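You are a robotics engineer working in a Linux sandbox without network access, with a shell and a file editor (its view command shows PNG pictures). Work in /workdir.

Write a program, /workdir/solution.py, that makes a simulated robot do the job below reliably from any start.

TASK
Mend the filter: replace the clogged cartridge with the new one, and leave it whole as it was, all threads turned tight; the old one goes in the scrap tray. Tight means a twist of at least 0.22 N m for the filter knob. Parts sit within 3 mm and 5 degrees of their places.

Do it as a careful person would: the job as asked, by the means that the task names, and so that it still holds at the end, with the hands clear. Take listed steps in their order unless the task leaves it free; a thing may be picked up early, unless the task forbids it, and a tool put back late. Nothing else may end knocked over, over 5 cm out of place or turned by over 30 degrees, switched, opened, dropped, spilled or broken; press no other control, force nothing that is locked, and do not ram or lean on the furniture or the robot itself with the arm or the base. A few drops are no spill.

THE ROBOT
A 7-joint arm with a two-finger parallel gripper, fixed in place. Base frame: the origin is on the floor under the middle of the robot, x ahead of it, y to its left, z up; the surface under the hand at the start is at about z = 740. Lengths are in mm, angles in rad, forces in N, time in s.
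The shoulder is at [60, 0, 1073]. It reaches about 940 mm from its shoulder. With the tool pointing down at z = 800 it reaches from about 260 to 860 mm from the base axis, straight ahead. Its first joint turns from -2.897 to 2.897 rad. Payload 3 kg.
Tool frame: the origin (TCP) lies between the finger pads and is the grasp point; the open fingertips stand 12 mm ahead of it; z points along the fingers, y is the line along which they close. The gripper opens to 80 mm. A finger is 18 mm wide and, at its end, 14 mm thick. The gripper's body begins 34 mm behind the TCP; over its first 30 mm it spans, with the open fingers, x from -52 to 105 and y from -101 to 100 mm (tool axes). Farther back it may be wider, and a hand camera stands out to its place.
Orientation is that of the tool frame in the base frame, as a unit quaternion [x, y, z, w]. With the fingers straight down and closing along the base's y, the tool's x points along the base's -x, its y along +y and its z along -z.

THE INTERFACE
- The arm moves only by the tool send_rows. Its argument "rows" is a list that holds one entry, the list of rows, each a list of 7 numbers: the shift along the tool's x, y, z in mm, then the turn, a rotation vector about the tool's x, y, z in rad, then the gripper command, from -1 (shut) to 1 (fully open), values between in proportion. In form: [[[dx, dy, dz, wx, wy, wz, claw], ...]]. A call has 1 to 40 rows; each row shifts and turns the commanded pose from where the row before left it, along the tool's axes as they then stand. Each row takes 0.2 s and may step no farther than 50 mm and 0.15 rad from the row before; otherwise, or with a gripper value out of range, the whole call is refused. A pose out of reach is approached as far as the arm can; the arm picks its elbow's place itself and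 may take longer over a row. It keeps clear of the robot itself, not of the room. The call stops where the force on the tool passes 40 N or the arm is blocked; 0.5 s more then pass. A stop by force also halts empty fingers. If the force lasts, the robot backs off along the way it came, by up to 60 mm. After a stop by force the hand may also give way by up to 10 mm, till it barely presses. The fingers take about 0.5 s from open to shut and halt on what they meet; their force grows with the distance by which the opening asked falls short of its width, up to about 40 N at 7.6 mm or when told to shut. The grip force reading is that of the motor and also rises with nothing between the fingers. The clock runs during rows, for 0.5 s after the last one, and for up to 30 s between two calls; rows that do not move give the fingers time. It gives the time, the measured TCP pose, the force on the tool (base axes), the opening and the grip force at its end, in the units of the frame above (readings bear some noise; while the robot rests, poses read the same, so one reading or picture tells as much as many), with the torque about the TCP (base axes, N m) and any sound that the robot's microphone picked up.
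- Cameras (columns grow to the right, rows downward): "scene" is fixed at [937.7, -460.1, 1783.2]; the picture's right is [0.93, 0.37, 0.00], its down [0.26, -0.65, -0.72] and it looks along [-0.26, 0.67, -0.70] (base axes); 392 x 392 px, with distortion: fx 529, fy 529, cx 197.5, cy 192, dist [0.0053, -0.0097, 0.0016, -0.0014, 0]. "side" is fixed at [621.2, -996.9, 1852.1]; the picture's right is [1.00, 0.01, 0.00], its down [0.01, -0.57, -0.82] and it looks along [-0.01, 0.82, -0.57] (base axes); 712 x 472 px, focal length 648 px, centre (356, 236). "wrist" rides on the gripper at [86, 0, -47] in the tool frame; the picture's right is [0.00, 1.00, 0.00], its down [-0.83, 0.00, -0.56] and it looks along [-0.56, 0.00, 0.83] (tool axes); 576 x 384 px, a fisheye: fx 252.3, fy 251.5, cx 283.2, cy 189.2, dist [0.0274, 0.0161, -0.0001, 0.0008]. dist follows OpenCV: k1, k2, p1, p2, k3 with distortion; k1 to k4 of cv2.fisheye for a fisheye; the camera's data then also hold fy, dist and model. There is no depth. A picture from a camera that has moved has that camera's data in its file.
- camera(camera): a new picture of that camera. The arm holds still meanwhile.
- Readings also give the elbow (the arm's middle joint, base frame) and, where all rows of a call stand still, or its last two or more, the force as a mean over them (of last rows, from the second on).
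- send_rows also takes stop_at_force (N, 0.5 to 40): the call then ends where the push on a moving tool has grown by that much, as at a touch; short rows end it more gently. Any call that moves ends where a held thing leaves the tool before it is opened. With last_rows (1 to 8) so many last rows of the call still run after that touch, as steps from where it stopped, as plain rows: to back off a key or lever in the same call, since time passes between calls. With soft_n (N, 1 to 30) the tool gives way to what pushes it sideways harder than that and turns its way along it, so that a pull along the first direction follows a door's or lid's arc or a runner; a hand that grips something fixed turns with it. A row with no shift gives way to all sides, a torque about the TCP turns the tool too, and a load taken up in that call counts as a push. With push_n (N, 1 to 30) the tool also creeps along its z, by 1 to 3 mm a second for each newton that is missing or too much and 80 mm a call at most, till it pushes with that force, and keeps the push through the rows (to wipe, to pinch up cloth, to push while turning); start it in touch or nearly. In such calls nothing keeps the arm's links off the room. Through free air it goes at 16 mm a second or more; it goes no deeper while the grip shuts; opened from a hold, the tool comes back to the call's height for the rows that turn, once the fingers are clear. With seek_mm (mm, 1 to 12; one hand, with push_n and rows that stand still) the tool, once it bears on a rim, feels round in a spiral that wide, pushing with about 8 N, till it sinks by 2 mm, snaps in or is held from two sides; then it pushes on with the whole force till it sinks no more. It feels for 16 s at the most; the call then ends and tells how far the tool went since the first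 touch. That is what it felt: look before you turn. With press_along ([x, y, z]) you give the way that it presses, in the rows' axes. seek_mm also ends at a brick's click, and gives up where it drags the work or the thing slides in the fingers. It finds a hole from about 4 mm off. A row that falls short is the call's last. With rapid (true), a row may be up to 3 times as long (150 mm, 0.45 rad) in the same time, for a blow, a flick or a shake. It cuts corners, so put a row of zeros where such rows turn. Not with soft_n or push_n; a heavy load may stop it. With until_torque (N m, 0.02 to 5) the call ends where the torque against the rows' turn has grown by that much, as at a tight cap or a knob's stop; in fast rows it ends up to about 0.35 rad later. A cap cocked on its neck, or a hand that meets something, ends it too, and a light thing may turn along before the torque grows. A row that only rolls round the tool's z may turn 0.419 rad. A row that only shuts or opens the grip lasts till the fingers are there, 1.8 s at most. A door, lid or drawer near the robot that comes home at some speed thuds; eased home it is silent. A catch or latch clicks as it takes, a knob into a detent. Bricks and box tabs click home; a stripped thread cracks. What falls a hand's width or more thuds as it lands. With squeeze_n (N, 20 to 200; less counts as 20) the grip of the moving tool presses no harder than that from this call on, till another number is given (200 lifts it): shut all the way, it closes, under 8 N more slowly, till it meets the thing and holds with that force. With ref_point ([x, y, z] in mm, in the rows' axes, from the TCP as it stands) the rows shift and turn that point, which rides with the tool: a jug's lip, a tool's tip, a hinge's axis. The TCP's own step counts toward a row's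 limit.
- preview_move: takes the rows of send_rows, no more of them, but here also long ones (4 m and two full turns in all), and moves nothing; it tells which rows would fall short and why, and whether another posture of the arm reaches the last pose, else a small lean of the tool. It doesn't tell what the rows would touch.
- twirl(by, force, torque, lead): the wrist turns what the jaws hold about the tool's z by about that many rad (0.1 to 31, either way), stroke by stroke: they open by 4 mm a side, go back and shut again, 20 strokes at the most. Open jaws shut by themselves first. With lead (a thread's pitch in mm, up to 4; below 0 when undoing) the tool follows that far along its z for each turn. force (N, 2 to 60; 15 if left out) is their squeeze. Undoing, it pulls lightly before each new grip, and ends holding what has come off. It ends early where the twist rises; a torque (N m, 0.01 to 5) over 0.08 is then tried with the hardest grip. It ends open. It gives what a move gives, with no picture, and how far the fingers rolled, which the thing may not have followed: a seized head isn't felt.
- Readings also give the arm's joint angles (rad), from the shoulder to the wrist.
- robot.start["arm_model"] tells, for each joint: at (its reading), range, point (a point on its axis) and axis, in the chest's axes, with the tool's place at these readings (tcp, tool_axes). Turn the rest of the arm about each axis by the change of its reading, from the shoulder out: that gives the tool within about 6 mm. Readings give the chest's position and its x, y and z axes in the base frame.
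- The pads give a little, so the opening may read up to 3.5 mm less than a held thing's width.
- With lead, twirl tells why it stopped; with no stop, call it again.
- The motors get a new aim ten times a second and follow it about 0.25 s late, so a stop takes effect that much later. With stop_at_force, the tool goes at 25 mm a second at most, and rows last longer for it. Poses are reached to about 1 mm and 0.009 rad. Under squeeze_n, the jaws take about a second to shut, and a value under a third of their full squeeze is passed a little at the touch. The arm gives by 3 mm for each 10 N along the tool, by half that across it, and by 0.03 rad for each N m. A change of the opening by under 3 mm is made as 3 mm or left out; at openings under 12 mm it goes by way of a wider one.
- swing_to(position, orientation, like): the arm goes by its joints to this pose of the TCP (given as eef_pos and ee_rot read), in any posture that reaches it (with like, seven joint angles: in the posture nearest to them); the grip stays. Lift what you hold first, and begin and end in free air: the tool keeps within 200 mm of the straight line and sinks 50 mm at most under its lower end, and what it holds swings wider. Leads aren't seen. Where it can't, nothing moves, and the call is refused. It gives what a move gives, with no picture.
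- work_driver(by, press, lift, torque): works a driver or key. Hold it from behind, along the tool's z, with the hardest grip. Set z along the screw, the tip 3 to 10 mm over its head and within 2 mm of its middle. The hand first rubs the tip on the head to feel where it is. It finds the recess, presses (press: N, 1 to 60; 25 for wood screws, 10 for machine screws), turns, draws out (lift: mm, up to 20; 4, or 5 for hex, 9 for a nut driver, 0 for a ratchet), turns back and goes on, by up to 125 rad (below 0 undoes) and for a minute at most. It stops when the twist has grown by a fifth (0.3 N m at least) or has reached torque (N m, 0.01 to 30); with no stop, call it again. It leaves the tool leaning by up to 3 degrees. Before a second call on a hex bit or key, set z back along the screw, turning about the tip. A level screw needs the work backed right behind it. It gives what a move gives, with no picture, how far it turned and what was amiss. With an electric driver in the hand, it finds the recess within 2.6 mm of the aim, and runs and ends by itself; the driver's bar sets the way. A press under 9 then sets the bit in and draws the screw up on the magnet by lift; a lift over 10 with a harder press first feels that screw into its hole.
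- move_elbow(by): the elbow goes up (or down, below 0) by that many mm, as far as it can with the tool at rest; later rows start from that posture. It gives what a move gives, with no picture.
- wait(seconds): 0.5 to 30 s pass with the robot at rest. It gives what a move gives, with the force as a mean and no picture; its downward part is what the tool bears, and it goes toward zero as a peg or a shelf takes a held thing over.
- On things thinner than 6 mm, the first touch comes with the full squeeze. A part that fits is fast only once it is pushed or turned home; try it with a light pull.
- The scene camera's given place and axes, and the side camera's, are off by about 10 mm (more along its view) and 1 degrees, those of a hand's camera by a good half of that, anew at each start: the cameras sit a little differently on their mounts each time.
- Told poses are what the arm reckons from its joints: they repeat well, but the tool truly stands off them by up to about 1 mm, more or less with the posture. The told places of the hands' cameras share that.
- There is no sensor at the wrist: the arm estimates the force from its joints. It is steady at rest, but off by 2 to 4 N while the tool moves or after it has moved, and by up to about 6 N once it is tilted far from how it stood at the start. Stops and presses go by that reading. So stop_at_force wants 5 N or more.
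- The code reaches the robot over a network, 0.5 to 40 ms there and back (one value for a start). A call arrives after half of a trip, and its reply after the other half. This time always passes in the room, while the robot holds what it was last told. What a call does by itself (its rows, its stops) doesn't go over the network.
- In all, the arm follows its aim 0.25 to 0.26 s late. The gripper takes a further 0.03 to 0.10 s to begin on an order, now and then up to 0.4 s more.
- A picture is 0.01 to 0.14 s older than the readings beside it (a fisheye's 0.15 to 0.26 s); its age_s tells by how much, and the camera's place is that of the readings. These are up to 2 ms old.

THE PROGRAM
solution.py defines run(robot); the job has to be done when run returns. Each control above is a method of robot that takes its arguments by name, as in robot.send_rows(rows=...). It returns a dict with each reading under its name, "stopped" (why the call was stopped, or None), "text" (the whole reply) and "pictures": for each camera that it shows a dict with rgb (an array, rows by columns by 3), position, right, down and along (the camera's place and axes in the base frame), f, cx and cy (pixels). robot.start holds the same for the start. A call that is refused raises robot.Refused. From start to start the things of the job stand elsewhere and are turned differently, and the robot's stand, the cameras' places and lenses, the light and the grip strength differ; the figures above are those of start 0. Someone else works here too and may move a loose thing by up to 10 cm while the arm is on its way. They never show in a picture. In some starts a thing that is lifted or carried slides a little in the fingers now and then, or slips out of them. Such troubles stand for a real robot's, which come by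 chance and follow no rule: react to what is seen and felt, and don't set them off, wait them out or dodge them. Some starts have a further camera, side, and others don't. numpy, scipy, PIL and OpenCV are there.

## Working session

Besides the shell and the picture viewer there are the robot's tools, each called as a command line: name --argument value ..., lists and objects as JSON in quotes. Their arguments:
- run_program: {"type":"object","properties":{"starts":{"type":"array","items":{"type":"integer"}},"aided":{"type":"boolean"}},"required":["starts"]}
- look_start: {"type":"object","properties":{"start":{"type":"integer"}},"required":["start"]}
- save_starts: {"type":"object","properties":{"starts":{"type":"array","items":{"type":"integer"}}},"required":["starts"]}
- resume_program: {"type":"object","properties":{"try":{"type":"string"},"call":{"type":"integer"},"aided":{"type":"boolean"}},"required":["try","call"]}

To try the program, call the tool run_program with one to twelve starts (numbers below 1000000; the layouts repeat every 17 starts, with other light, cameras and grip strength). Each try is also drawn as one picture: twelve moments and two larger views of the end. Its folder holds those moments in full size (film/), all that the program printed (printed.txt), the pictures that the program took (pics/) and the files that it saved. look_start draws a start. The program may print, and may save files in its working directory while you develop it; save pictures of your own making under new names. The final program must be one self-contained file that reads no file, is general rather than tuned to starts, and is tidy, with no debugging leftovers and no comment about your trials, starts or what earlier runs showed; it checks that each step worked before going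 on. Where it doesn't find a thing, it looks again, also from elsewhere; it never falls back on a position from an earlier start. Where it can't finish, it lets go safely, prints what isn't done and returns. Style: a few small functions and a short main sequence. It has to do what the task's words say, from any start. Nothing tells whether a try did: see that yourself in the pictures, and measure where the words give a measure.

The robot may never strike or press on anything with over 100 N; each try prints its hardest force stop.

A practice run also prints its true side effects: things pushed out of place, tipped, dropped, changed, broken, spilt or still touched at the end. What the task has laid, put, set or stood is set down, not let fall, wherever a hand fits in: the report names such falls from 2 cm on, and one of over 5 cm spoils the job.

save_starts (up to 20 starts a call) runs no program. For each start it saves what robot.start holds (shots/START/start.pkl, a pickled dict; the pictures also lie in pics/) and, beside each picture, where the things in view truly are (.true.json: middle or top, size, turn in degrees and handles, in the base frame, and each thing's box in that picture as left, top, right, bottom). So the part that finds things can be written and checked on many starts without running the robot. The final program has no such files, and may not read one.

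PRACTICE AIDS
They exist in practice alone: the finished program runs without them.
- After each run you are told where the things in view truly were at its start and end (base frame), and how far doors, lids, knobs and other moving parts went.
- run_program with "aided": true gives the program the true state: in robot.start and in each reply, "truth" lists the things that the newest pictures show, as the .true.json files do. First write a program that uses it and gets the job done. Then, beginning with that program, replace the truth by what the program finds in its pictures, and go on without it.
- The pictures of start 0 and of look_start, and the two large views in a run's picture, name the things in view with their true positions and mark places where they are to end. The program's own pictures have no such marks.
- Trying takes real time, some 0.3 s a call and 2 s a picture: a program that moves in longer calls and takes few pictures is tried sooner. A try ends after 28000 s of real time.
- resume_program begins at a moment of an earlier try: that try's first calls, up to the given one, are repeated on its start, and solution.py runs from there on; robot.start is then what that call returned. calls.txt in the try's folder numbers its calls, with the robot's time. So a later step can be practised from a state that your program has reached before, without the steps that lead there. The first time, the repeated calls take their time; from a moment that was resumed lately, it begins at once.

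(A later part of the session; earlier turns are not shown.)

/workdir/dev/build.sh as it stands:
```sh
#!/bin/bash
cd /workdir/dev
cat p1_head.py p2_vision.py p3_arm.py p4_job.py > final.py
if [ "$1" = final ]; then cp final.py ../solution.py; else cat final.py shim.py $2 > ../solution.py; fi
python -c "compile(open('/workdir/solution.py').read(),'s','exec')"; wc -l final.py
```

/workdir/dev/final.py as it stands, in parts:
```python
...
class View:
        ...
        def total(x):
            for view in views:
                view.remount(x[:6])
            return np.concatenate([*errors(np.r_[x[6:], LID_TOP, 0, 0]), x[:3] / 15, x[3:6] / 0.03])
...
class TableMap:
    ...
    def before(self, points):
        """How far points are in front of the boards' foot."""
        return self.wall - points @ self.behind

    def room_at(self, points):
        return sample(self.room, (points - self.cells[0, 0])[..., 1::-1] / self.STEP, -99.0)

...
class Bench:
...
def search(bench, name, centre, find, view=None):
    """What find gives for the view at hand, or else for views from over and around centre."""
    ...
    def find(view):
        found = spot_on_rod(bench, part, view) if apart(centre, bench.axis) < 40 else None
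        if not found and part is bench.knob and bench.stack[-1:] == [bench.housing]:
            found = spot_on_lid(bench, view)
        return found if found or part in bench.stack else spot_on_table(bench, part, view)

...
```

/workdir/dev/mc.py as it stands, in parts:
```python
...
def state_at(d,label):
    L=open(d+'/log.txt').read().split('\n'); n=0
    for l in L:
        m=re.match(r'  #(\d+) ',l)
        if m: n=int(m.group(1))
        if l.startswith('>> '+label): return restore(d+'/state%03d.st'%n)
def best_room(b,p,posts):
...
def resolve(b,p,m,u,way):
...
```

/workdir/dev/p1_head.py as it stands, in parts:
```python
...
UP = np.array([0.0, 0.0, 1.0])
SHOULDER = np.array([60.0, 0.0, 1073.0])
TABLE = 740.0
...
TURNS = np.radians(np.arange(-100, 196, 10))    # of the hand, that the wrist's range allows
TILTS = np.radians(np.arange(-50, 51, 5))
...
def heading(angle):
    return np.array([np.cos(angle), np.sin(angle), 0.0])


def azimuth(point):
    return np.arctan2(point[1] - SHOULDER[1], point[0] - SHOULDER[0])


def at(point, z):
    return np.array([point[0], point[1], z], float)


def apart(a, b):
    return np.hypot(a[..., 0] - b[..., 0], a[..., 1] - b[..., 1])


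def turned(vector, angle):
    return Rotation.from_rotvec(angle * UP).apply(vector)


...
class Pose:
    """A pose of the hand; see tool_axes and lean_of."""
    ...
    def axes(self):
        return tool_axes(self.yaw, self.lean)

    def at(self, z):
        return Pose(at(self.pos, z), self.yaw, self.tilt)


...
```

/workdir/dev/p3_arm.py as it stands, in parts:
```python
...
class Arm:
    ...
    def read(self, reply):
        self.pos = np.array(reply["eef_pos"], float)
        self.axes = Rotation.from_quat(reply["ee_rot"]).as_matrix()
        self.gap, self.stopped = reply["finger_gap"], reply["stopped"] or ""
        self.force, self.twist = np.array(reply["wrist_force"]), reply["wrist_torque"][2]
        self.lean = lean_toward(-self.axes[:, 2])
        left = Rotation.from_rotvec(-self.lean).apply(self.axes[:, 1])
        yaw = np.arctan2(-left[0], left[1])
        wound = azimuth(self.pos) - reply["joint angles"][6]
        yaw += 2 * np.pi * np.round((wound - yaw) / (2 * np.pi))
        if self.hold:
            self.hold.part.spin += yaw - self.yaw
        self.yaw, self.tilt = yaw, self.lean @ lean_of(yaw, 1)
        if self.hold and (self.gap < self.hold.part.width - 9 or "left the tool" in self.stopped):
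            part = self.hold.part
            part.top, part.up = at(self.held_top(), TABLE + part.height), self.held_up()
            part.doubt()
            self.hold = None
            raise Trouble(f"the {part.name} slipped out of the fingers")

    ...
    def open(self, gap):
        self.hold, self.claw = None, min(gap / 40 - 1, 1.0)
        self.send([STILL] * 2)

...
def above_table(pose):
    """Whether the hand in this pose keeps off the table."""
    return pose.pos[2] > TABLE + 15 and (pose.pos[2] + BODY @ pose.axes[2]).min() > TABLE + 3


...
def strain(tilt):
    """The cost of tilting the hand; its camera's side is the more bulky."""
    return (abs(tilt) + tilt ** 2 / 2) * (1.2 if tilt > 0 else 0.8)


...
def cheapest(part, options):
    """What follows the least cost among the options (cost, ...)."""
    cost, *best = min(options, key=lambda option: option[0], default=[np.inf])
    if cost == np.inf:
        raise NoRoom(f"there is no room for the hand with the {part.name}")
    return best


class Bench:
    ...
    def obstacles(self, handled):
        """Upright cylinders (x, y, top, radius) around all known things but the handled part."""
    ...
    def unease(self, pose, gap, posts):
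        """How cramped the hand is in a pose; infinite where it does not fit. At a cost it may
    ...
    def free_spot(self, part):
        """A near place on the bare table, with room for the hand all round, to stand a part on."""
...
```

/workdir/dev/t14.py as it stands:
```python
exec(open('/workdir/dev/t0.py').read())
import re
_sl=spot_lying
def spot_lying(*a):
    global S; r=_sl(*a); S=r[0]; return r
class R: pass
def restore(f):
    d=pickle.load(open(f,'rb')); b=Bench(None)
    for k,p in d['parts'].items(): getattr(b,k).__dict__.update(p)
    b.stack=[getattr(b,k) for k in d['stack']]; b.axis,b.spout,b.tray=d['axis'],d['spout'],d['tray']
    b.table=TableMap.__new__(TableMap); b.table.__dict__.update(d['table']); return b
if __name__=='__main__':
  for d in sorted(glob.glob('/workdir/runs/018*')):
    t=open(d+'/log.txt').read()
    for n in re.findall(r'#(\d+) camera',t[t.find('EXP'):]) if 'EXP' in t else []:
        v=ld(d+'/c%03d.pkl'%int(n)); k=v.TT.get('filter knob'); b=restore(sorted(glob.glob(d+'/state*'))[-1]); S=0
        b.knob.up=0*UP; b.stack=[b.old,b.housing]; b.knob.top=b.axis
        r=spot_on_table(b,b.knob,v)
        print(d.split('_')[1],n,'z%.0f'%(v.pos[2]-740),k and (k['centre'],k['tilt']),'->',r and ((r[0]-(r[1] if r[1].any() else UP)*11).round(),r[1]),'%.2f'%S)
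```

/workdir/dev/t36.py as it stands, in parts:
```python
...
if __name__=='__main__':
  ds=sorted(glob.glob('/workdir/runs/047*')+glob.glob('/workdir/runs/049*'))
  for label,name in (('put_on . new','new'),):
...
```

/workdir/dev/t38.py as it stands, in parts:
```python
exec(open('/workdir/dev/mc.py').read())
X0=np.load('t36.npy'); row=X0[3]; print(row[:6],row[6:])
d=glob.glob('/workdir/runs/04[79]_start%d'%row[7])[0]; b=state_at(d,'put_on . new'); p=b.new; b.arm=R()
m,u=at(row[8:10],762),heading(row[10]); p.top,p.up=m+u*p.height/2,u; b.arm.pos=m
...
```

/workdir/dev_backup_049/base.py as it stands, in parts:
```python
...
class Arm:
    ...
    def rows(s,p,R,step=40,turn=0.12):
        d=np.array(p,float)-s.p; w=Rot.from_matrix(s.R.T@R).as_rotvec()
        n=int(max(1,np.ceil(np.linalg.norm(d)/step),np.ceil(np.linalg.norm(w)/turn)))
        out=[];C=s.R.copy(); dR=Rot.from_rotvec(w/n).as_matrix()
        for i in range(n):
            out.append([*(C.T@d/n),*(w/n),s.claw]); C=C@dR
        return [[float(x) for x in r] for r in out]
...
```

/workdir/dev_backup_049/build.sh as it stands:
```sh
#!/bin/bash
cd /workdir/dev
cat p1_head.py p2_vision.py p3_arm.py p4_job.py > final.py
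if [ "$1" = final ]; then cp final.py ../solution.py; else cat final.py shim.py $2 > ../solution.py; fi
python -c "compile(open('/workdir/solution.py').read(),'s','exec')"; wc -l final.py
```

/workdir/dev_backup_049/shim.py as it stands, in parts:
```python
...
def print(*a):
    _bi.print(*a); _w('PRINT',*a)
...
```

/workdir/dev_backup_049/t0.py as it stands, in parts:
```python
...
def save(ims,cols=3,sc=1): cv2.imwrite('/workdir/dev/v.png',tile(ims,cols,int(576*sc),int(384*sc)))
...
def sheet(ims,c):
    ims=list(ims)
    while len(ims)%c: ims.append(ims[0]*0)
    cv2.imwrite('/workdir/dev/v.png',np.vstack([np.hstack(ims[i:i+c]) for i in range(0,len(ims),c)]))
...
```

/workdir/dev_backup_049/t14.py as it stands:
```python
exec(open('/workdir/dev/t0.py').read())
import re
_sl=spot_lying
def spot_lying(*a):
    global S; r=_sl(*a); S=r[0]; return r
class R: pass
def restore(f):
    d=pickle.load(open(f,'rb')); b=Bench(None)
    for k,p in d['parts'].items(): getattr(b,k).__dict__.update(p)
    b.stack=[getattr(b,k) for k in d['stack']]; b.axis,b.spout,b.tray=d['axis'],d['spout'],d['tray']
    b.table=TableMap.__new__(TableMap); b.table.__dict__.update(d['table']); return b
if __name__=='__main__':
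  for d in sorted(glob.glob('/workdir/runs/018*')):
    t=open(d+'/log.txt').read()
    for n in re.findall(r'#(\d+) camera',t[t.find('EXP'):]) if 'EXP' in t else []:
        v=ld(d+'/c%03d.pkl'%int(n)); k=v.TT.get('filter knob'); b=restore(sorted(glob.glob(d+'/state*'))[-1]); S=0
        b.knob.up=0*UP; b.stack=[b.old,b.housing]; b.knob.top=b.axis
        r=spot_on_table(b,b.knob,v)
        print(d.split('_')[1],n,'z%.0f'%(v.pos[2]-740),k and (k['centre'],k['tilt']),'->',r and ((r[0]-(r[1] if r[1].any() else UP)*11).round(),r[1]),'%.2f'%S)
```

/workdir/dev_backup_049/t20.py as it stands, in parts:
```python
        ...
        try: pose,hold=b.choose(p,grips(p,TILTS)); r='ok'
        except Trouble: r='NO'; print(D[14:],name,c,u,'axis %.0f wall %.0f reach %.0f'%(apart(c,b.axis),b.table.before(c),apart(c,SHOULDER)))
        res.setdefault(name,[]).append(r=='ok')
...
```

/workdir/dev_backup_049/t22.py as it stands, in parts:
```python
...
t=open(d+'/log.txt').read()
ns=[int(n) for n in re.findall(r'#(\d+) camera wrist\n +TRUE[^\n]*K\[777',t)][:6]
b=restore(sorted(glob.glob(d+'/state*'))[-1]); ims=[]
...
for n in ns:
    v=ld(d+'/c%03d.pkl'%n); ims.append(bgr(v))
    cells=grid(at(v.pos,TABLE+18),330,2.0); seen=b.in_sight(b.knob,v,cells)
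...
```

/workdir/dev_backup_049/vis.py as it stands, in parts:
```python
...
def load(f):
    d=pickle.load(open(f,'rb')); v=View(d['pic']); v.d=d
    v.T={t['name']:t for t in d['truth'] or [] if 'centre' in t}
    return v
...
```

```bash
cd /workdir/dev && grep -h "PRINT.*slipped" ../runs/0{23,28,29,47,49}*/log.txt | sort | uniq -c; cat > t39.py <<'EOF'
exec(open('/workdir/dev/mc.py').read())
import os
for d in sorted(glob.glob('/workdir/runs/*')):
    if not os.path.exists(d+'/log.txt') or int(d.split('/')[-1][:3])<17: continue
    t=open(d+'/log.txt').read()
    i=t.find('the new cartridge slipped')
    if i<0: continue
    m=re.search(r'TRUE.*N\[(\S+), (\S+), (\S+)\] y(\S+) t(\d+)',t[i:])
    l=[x for x in t[:i].split('\n') if 'left the tool' in x or 'INJECT' in x][-1:]
    try: b=state_at(d,'put_on . new'); p=b.new
    except Exception as e: print(d,e); continue
    if not m: continue
    c=np.array([float(x) for x in m.groups()[:3]]); A=p.top.copy(); 
    u=heading(np.radians(float(m.group(4))-90)); rs=[]
    if int(m.group(5))>45:
      for s in (1,-1):
        p.top,p.up=c+s*u*49,s*u; rs.append(round(best_room(b,p,b.obstacles(p)),1))
    e=at(b.axis-A,0); e/=np.linalg.norm(e); q=re.search(r't\S+ \[(\S+), (\S+), (\S+)\]|at \[ ?(\S+) +(\S+) +(\S+?) *\]',l[0]) if l else None
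    q=np.array([float(x) for x in q.groups() if x]) if q else A
    print(d.split('/')[-1],'INJ' if l and 'INJ' in l[0] else 'real','len %.0f'%apart(A,b.axis),'hand along %.0f z %.0f'%((q-A)@e,q[2]-740),'landed along %.0f side %.0f'%((c-A)@e,np.cross(e,c-A)[2]),'tilt',m.group(5),rs,'spout off line %.0f'%np.degrees(np.arccos(-e@b.spout)),'reach %.0f'%apart(A,SHOULDER))
EOF
python t39.py
```

```text
     12 PRINT Trying to fit the new cartridge: the new cartridge slipped out of the fingers
      2 PRINT Trying to put the housing on: the housing slipped out of the fingers
      5 PRINT Trying to scrap the clogged cartridge: the clogged cartridge slipped out of the fingers
      3 PRINT Trying to screw the knob on: the knob slipped out of the fingers
      2 PRINT Trying to take the housing off: the housing slipped out of the fingers
      4 PRINT Trying to take the knob off: the knob slipped out of the fingers
/workdir/runs/017_start25 'NoneType' object has no attribute 'new'
020_start15 INJ len 138 hand along 34 z 206 landed along 47 side 0 tilt 0 [] spout off line 36 reach 821
020_start3 INJ len 190 hand along 142 z 234 landed along 49 side -41 tilt 90 [np.float64(-3.2), np.float64(-3.9)] spout off line 38 reach 840
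021_start15 INJ len 137 hand along 35 z 208 landed along 36 side 1 tilt 0 [] spout off line 36 reach 820
021_start3 INJ len 191 hand along 144 z 233 landed along 42 side 75 tilt 90 [np.float64(2.3), np.float64(6.7)] spout off line 37 reach 840
022_start22 INJ len 196 hand along 19 z 208 landed along 17 side -1 tilt 0 [] spout off line 56 reach 761
022_start26 INJ len 144 hand along 27 z 207 landed along 26 side 1 tilt 0 [] spout off line 165 reach 518
022_start28 INJ len 155 hand along 64 z 207 landed along -10 side 80 tilt 90 [np.float64(2.4), np.float64(41.0)] spout off line 69 reach 621
023_start606 real len 155 hand along -1 z 134 landed along -4 side 2 tilt 0 [] spout off line 69 reach 621
023_start909 real len 156 hand along -0 z 148 landed along 0 side -2 tilt 0 [] spout off line 38 reach 857
028_start5001 real len 190 hand along 1 z 132 landed along -0 side -1 tilt 0 [] spout off line 38 reach 841
029_start5011 real len 238 hand along -0 z 158 landed along 4 side -12 tilt 0 [] spout off line 80 reach 685
029_start70001 real len 187 hand along 47 z 207 landed along -57 side 59 tilt 90 [np.float64(110.4), np.float64(20.6)] spout off line 38 reach 651
029_start70005 real len 158 hand along 0 z 178 landed along 1 side -1 tilt 0 [] spout off line 56 reach 758
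/workdir/runs/043_start70008 'NoneType' object has no attribute 'new'
049_start81005 real len 136 hand along -2 z 139 landed along -2 side 4 tilt 0 [] spout off line 25 reach 788
049_start81009 real len 160 hand along 44 z 215 landed along 49 side -69 tilt 90 [np.float64(-4.3), np.float64(-3.9)] spout off line 4 reach 843
049_start81011 real len 179 hand along 1 z 166 landed along 73 side -25 tilt 90 [np.float64(2.7), np.float64(2.5)] spout off line 91 reach 684
```

```bash
cd /workdir/dev && for d in ../runs/047* ../runs/049*; do echo -n "$(basename $d) "; awk '/>> put_on . new/{f=1} f&&/= low_way/{print; exit}' $d/log.txt | sed 's/.*Pose/Pose/'; done; cat > t40.py <<'EOF'
exec(open('/workdir/dev/mc.py').read())
ims=[]
for d in sorted(glob.glob('/workdir/runs/047*')+glob.glob('/workdir/runs/049*'))[:24]:
    try: b=state_at(d,'put_on . new'); p=b.new
    except Exception: continue
    az=azimuth(b.axis); n=300; k=0.42
    f=lambda q:(int(n/2-k*((q[:2]-b.axis[:2])@heading(az+np.pi/2)[:2])),int(n/2-k*((q[:2]-b.axis[:2])@heading(az)[:2])))
    v,u=np.indices((n,n)); P=at(b.axis,TABLE)+((n/2-u)/k)[...,None]*heading(az+np.pi/2)+((n/2-v)/k)[...,None]*heading(az)
    im=np.where((b.table.room_at(P)>0)[...,None],[200,220,230],[90,90,90]).astype(np.uint8); im[np.abs(apart(P,SHOULDER)-800)<2]=(0,0,255)
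    for x in b.obstacles(None): cv2.circle(im,f(x),max(int(x[3]*k),1),(200,80,0),1)
    cv2.circle(im,f(p.top),9,(0,160,0),-1); cv2.putText(im,d.split('start')[1],(5,15),0,.5,(0,255,255))
    ims.append(im)
sheet(ims,6)
EOF
python t40.py
```

```text
047_start70007 Pose([386.4 548.6 856.2] yaw-az -30 tilt 15) -> 207 207 207 207 207 208 214 214 214 214 214 253 253 253 253 253 
047_start70011 Pose([738.7 265.7 855.4] yaw-az -50 tilt 0) -> 206 206 206 206 206 206 206 139 139 139 139 252 252 252 252 252 
047_start70012 Pose([775.3 229.3 856.5] yaw-az -30 tilt -0) -> 208 208 208 208 208 208 208 153 173 254 254 254 254 254 
047_start70013 Pose([703.4 300.8 856. ] yaw-az -50 tilt -0) -> 207 207 207 207 207 207 207 253 253 253 253 253 
047_start70014 Pose([808.9 194.7 855.9] yaw-az 130 tilt -30) -> 207 207 207 207 207 207 208 214 253 253 253 253 253 
047_start70015 Pose([633.1 300.3 854.6] yaw-az 0 tilt 0) -> 206 206 106 139 206 206 206 252 252 252 252 252 
047_start70016 Pose([704.4 228.9 856.4] yaw-az -30 tilt 10) -> 207 207 207 207 207 207 207 135 214 214 214 214 253 253 253 253 253 
047_start70017 Pose([632.2 300.9 856.6] yaw-az -70 tilt -0) -> 208 208 208 208 208 208 208 208 254 254 254 254 254 
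047_start70018 Pose([526.8 407.3 856.5] yaw-az -70 tilt -0) -> 207 207 207 207 207 207 207 207 214 214 253 253 253 253 253 
047_start70019 Pose([739.5 265.2 855.7] yaw-az -60 tilt -0) -> 207 207 207 207 207 207 207 207 127 127 140 140 140 173 253 253 253 253 253 
047_start70020 Pose([385.1 610.2 856.3] yaw-az -0 tilt 20) -> 207 207 207 208 214 214 214 214 214 253 253 253 253 253 
047_start70021 Pose([772.5 228.8 856.7] yaw-az 10 tilt 15) -> 208 208 208 208 215 215 254 254 254 254 254 
049_start81001 Pose([738.9 264.8 856.4] yaw-az -39 tilt -0) -> 207 207 207 207 207 207 207 207 207 127 140 140 153 173 253 253 253 253 253 
049_start81002 Pose([384.8 610.  856.3] yaw-az -8 tilt 20) -> 107 107 107 208 214 214 214 214 214 253 253 253 253 253 
049_start81003 Pose([774.3 228.7 856.9] yaw-az 12 tilt 15) -> 208 208 208 208 215 215 254 254 254 254 254 
049_start81004 Pose([739.2 264.7 856.5] yaw-az -32 tilt -0) -> 207 207 207 207 207 207 207 192 253 253 253 253 253 
049_start81005 Pose([703.6 301.9 856.2] yaw-az 10 tilt 5) -> 207 207 214 214 214 214 253 253 253 253 253 
049_start81006 Pose([385.3 547.9 855.9] yaw-az -30 tilt 15) -> 207 207 207 207 207 208 214 214 214 214 214 253 253 253 253 253 
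049_start81007 Pose([ 610.6 -436.   856.6] yaw-az -16 tilt 15) -> 122 195 209 215 215 215 215 254 254 254 254 254 
049_start81008 Pose([775.3 159.2 855.8] yaw-az 149 tilt -20) -> 207 207 207 207 207 207 207 207 214 214 253 253 253 253 253 
049_start81009 Pose([704.6 301.2 856.5] yaw-az 153 tilt -20) -> 108 195 209 215 215 215 215 215 254 254 254 254 254 
049_start81010 Pose([739.1 265.4 856.3] yaw-az -55 tilt -0) -> 207 207 207 207 207 207 207 140 140 140 140 253 253 253 253 253 
049_start81011 Pose([775.8 229.  856.4] yaw-az -43 tilt -0) -> 207 207 207 207 207 207 207 153 173 253 253 253 253 253 
049_start81012 Pose([704.4 300.4 856.1] yaw-az -52 tilt 0) -> 207 207 207 207 207 207 207 253 253 253 253 253 
```

View /workdir/dev/v.png

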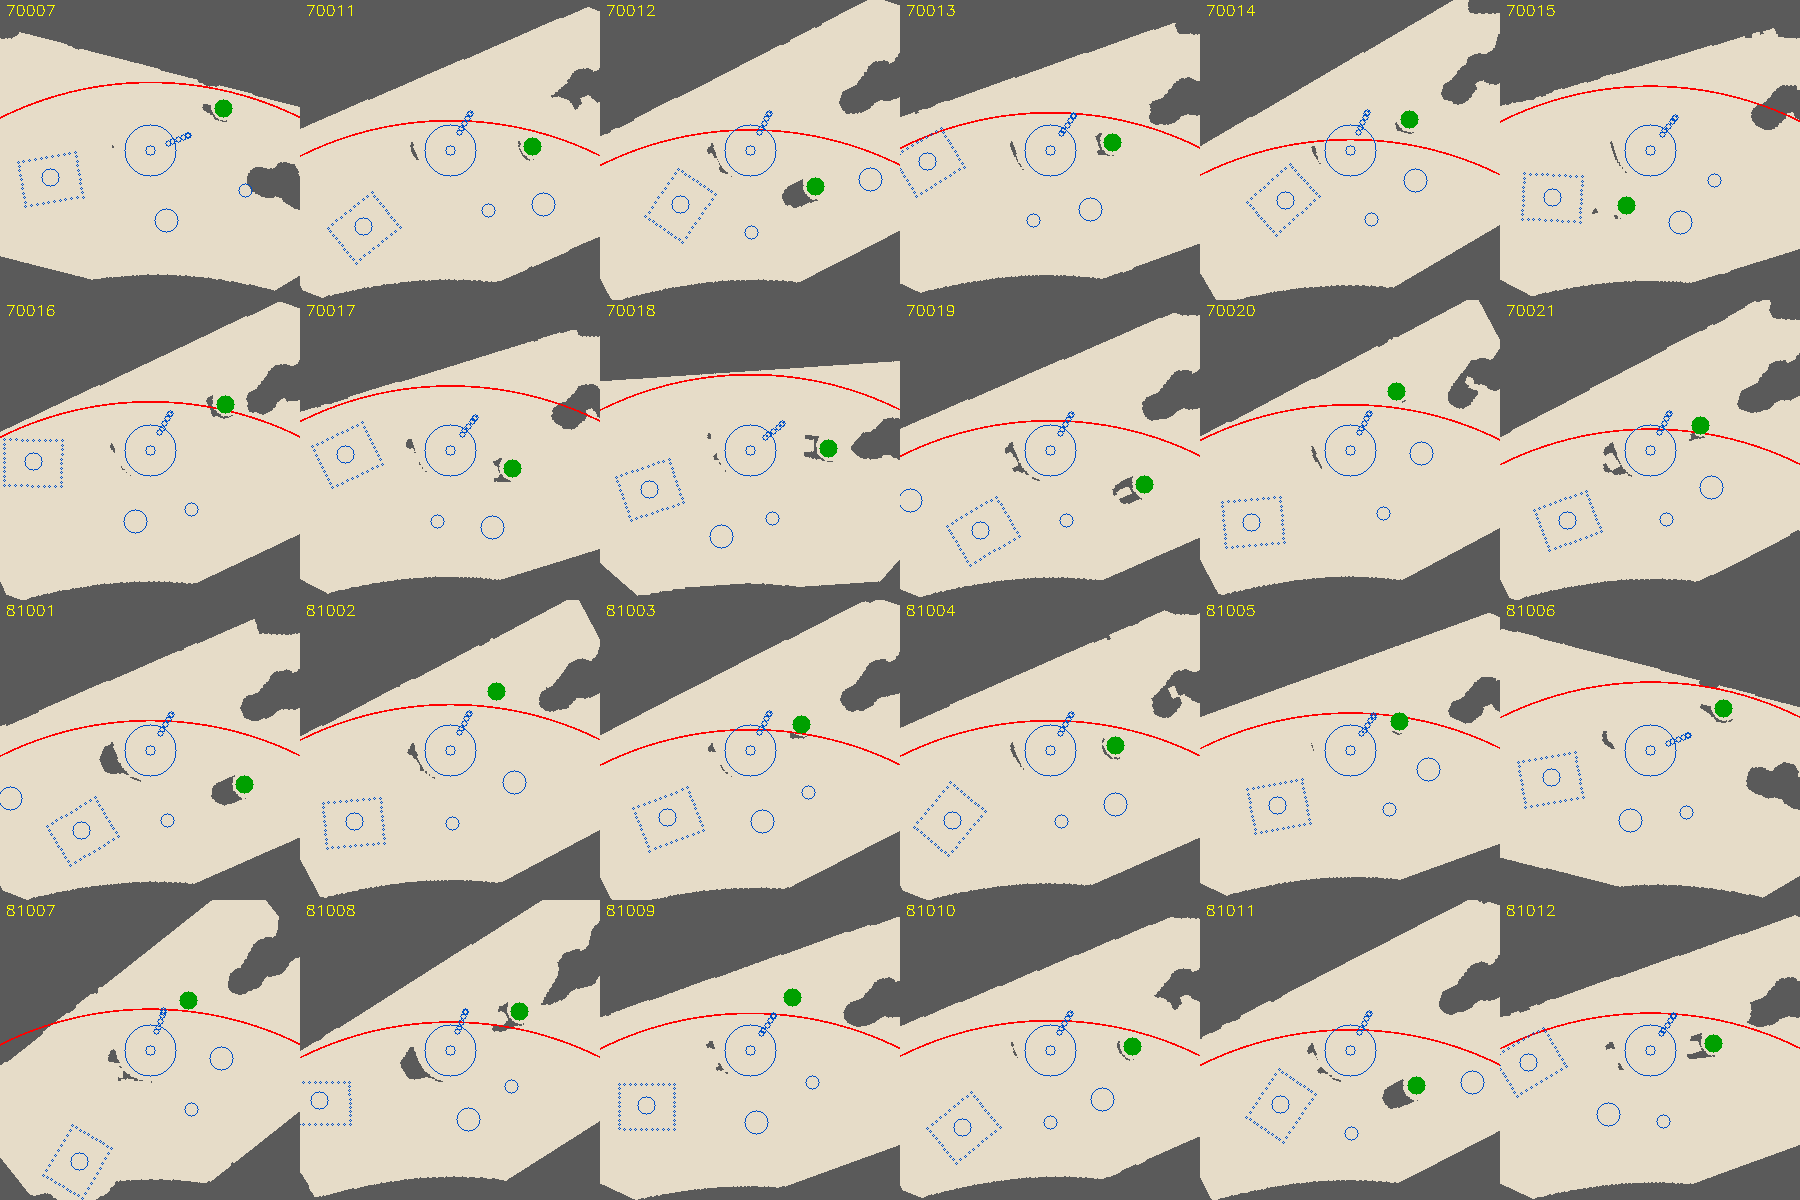

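```bash
cd /workdir/dev && cat > t41.py <<'EOF'
exec(open('/workdir/dev/mc.py').read())
np.set_printoptions(threshold=100000)
X0=np.load('t36.npy')
def pushes(self,part):
    goal, others = self.free_spot(part), self.obstacles(part)
    r=part.width/2; ends=np.linspace(-1,1,5)[:,None]*(part.height-part.width)/2*part.up+part.middle+r*UP
    posts=np.r_[others,np.c_[ends,np.full(5,r)]]
    for quarter in range(4):
        way = turned(part.up, quarter * np.pi / 2)
        for along in ((0,-30,30) if quarter%2 else (0,)):
          tip = part.middle + along*part.up - ((part.width if quarter%2 else part.height) / 2 + 17) * way
          for yaw, tilt in product(azimuth(tip) + TURNS, TILTS[::2]):
            first = Pose(tip - 12 * Pose(tip, yaw, tilt).axes[:, 2]+4*UP, yaw, tilt)
            cost = strain(tilt) + self.unease(first, 0, posts)
            if above_table(first) and cost < np.inf:
              for run in (28,42,56,70):
                after = part.middle + (run - 8) * way
                last=Pose(first.pos + run * way, yaw, tilt); c=self.unease(last, 0, others)
                if c==np.inf or min(self.table.before(after), *(apart(others, after) - others[:, 3])[others[:,3]>9]) < part.width / 2: break
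                yield cost + c + apart(after, goal) / 5, first, last
def job(row):
    d=glob.glob('/workdir/runs/04[79]_start%d'%row[7])[0]; b=state_at(d,'put_on . new'); p=b.new; b.arm=R()
    b.housing.top=at(b.axis-400*heading(azimuth(b.axis)),848)
    m,u=at(row[8:10],762),heading(row[10]); m0,u0=m,u; t=time.time()
    for k in range(7):
            p.top,p.up=m+u*p.height/2,u; b.arm.pos=m
            if best_room(b,p,b.obstacles(p))>2: break
            t=time.time()
            try: first,last=cheapest(p,list(pushes(b,p)))
            except NoRoom: k=-1-k; break
            run=np.linalg.norm(last.pos-first.pos); way=(last.pos-first.pos)/run
            for _ in range(int((run-7)/5)):
                m2,u2,ok=resolve(b,p,m+5*way,u,way)
                if not ok: break
                m,u=m2,u2
    return (k,b.table.before(m),apart(m,b.axis),apart(m,SHOULDER),np.degrees(np.arccos(np.clip(at(m-b.axis,0)@b.spout/apart(m,b.axis),-1,1))),np.degrees(np.arccos(abs(at(m-b.axis,0)@u/apart(m,b.axis)))),time.time()-t,row[7],*m[:2],np.arctan2(u[1],u[0]))
if __name__=='__main__':
    with Pool(2) as P: X=np.array(P.map(job,X0))
    print(len(X),{int(a):int(b) for a,b in zip(*np.unique(X[:,0].astype(int),return_counts=True))},'time',X[:,6].max())
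    print(X[(X[:,0]<0)|(X[:,0]>3)][:30]); np.save('t37.npy',X)
EOF
time timeout 570 python t41.py
```

```text
131 {-7: 1, -6: 4, -5: 4, -4: 9, -3: 10, -2: 34, -1: 37, 0: 19, 1: 6, 3: 1, 6: 6} time 2.1650078296661377
[[    6.     43.    156.4   774.1    36.5    60.6     1.7 70007.    526.    618.1     2.5]
 [   -5.    112.2    92.8   819.8    16.7    60.1     1.6 70011.    830.6   279.6    -1.9]
 [   -1.    104.8   105.1   812.1    20.1    61.6     1.7 70013.    806.7   319.2     2.2]
 [   -4.    106.4   119.8   889.      6.8    42.3     1.6 70014.    928.9   187.7     0.7]
 [   -2.    131.4   173.8   911.8    16.8     8.2     1.5 70014.    964.4   116.     -0.6]
 [   -2.    126.6   162.    907.1    13.6    72.3     1.5 70014.    957.8   129.5     1.5]
 [   -2.    144.2   177.3   906.2    21.5    18.4     1.6 70014.    960.5   101.7     2.3]
 [   -2.    110.5   171.4   922.      9.     50.2     1.5 70014.    971.5   138.7    -2.6]
 [   -1.    136.5   194.8   922.2    20.5     9.6     1.6 70014.    977.2    95.6    -0.7]
 [   -2.    110.4   125.8   891.7     2.     74.8     1.5 70014.    934.    176.9     1.2]
 [   -1.    117.7   140.1   897.8     5.8    76.5     1.7 70014.    944.1   156.1    -1.6]
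 [   -4.    146.9   143.6   883.4    19.3    15.1     1.7 70014.    934.6   124.2    -0.8]
 [   -2.    118.8   115.5   881.      0.7    69.6     1.7 70014.    923.3   175.8     1.1]
 [   -6.    128.6   141.8   893.1    11.2    50.6     1.7 70014.    941.5   143.2     1.9]
 [   -2.    104.4   145.    907.4     0.8     2.2     1.6 70014.    951.8   167.3    -0.2]
 [   -4.    110.6   102.5   784.5    17.2    50.4     1.7 70016.    806.4   241.7    -2.1]
 [    6.    128.     91.8   770.6     8.8    72.1     1.6 70016.    796.4   227.      1.9]
 [   -2.    119.    106.9   784.3     7.7    45.6     1.6 70016.    811.5   224.6    -2.4]
 [   -2.    106.2   122.7   800.1     8.9    34.4     1.6 70016.    827.3   226.7    -2.6]
 [   -1.     82.4   142.9   823.     14.6     9.      1.5 70016.    847.1   240.5    -0.1]
 [    6.    116.3    96.2   785.8    16.6    63.6     1.8 70020.    446.1   684.4    -0.2]
 [   -1.     86.    121.4   812.6    25.5    71.2     1.5 70020.    446.5   714.8     2.9]
 [   -1.     47.8   272.3   935.1     3.1    11.9     1.6 70020.    618.6   749.9     0.3]
 [   -3.     80.6   169.4   850.7     6.     49.2     1.6 70020.    514.9   718.9    -0.2]
 [   -1.     51.8   213.8   893.      5.8     6.6     1.7 70020.    549.2   747.1     0.6]
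 [   -2.     83.9   159.9   842.8     7.4    14.8     1.7 70020.    504.9   715.8     0.5]
 [   -1.     90.5   137.3   824.4    12.5    20.4     1.8 70020.    479.5   709.7    -2. ]
 [   -1.     82.1   177.3   855.5     3.2     0.8     1.7 70020.    526.3   717.2     0.7]
 [   -1.    114.7   102.2   790.8    13.9    74.      1.8 70020.    453.6   685.9     2.7]
 [   -2.     78.2   152.4   839.5    13.1    55.4     1.7 70020.    488.7   721.8    -0.1]]
real	4m50.641s
user	9m27.861s
sys	0m3.769s
```

```bash
cd /workdir/dev && cp ../dev_backup_049/p*.py . && ./build.sh dev && cat > t42.py <<'EOF'
exec(open('/workdir/dev/mc.py').read())
ims=[]; rows=[]
for d in sorted(glob.glob('/workdir/runs/047*')+glob.glob('/workdir/runs/049*')+glob.glob('/workdir/runs/02[389]*')):
    L=open(d+'/log.txt').read(); n=int(re.findall(r'#(\d+) camera',L[:L.index('>> take_off')])[-1]); v=ld(d+'/c%03d.pkl'%n)
    b=restore(d+'/state%03d.st'%n); T=b.table
    rgb=np.stack([v.read(v.rgb[...,k],T.cells) for k in range(3)],-1); rgb=cv2.GaussianBlur(rgb,(0,0),0.8); total=rgb.sum(-1)+1; tint=rgb/total[...,None]
    around=(np.abs(apart(T.cells,b.axis)-130)<50)&(total>60); usual=np.median(tint[around],0); br=np.median(total[around])
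    rough=ndimage.gaussian_gradient_magnitude(np.log(total),0.8)/4
    lab,c=ndimage.label(T.room<0)
    for i in range(1,c+1):
        m=lab==i
        if m.sum()>5000: continue
        P=T.cells[m]; dv=np.abs(tint-usual).sum(-1)[m]
        kind='N' if apart(P,b.new.top).min()<50 and apart(P,b.new.top).max()<130 else 'F' if apart(P,b.axis).max()<190 else 'T' if apart(P,b.tray.mean(0)).max()<150 else 'C'
        rows.append((kind,m.sum(),total[m].min()/br,total[m].max()/br,np.percentile(dv,90),dv.max(),rough[m].max(),apart(P,b.new.top).max(),apart(P,b.axis).min(),d.split('/')[-1]))
    if len(ims)<12:
        im=np.ascontiguousarray(rgb[::-1,::-1,::-1]).clip(0,255).astype(np.uint8); e=(np.abs(T.room)<4.1)&(T.room<0); im[e[::-1,::-1]]=(0,0,255); ims.append(cv2.resize(im,None,fx=2,fy=2))
sheet(ims,4)
for k in 'NFTC':
    X=np.array([r[1:9] for r in rows if r[0]==k],float); print(k,len(X))
    if len(X): print(np.array2string(np.percentile(X,[0,10,50,90,100],axis=0),precision=3))
for r in rows:
    if r[0]=='C' and r[5]<0.15: print([round(float(x),3) for x in r[1:9]],r[9])
EOF
python t42.py
```

```text
1383 final.py
N 154
[[  1.      0.463   0.586   0.001   0.001   0.015  28.559  80.895]
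 [  1.      0.55    0.714   0.004   0.004   0.017  29.665 113.701]
 [  2.      0.752   0.959   0.012   0.013   0.026  32.302 155.692]
 [ 54.      1.003   1.015   0.021   0.023   0.049  67.491 198.595]
 [188.      1.047   1.047   0.039   0.044   0.074  94.276 253.14 ]]
F 253
[[  1.      0.451   0.53    0.      0.      0.011  71.082  74.404]
 [  1.      0.545   0.586   0.002   0.002   0.016 206.814  75.895]
 [  2.      0.706   0.853   0.012   0.013   0.02  241.961  79.398]
 [ 26.8     0.895   0.911   0.024   0.027   0.033 293.126  87.654]
 [186.      0.93    0.952   0.041   0.093   0.055 350.334 116.   ]]
T 1
[[  8.      0.732   0.744   0.038   0.038   0.004  82.015 190.158]
 [  8.      0.732   0.744   0.038   0.038   0.004  82.015 190.158]
 [  8.      0.732   0.744   0.038   0.038   0.004  82.015 190.158]
 [  8.      0.732   0.744   0.038   0.038   0.004  82.015 190.158]
 [  8.      0.732   0.744   0.038   0.038   0.004  82.015 190.158]]
C 5
[[   1.       0.109    0.997    0.002    0.002    0.     117.591  240.433]
 [   6.2      0.11     1.068    0.016    0.016    0.008  149.639  240.433]
 [1700.       0.117    1.226    0.214    0.451    0.119  446.032  240.433]
 [1702.2      1.173    1.268    0.226    0.466    0.138  450.386  324.114]
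 [1703.       1.291    1.294    0.227    0.469    0.139  450.869  366.344]]
[1.0, 0.997, 0.997, 0.002, 0.002, 0.018, 117.591, 260.768] 023_start1212
[14.0, 1.291, 1.294, 0.036, 0.036, 0.0, 197.711, 366.344] 049_start81010
```

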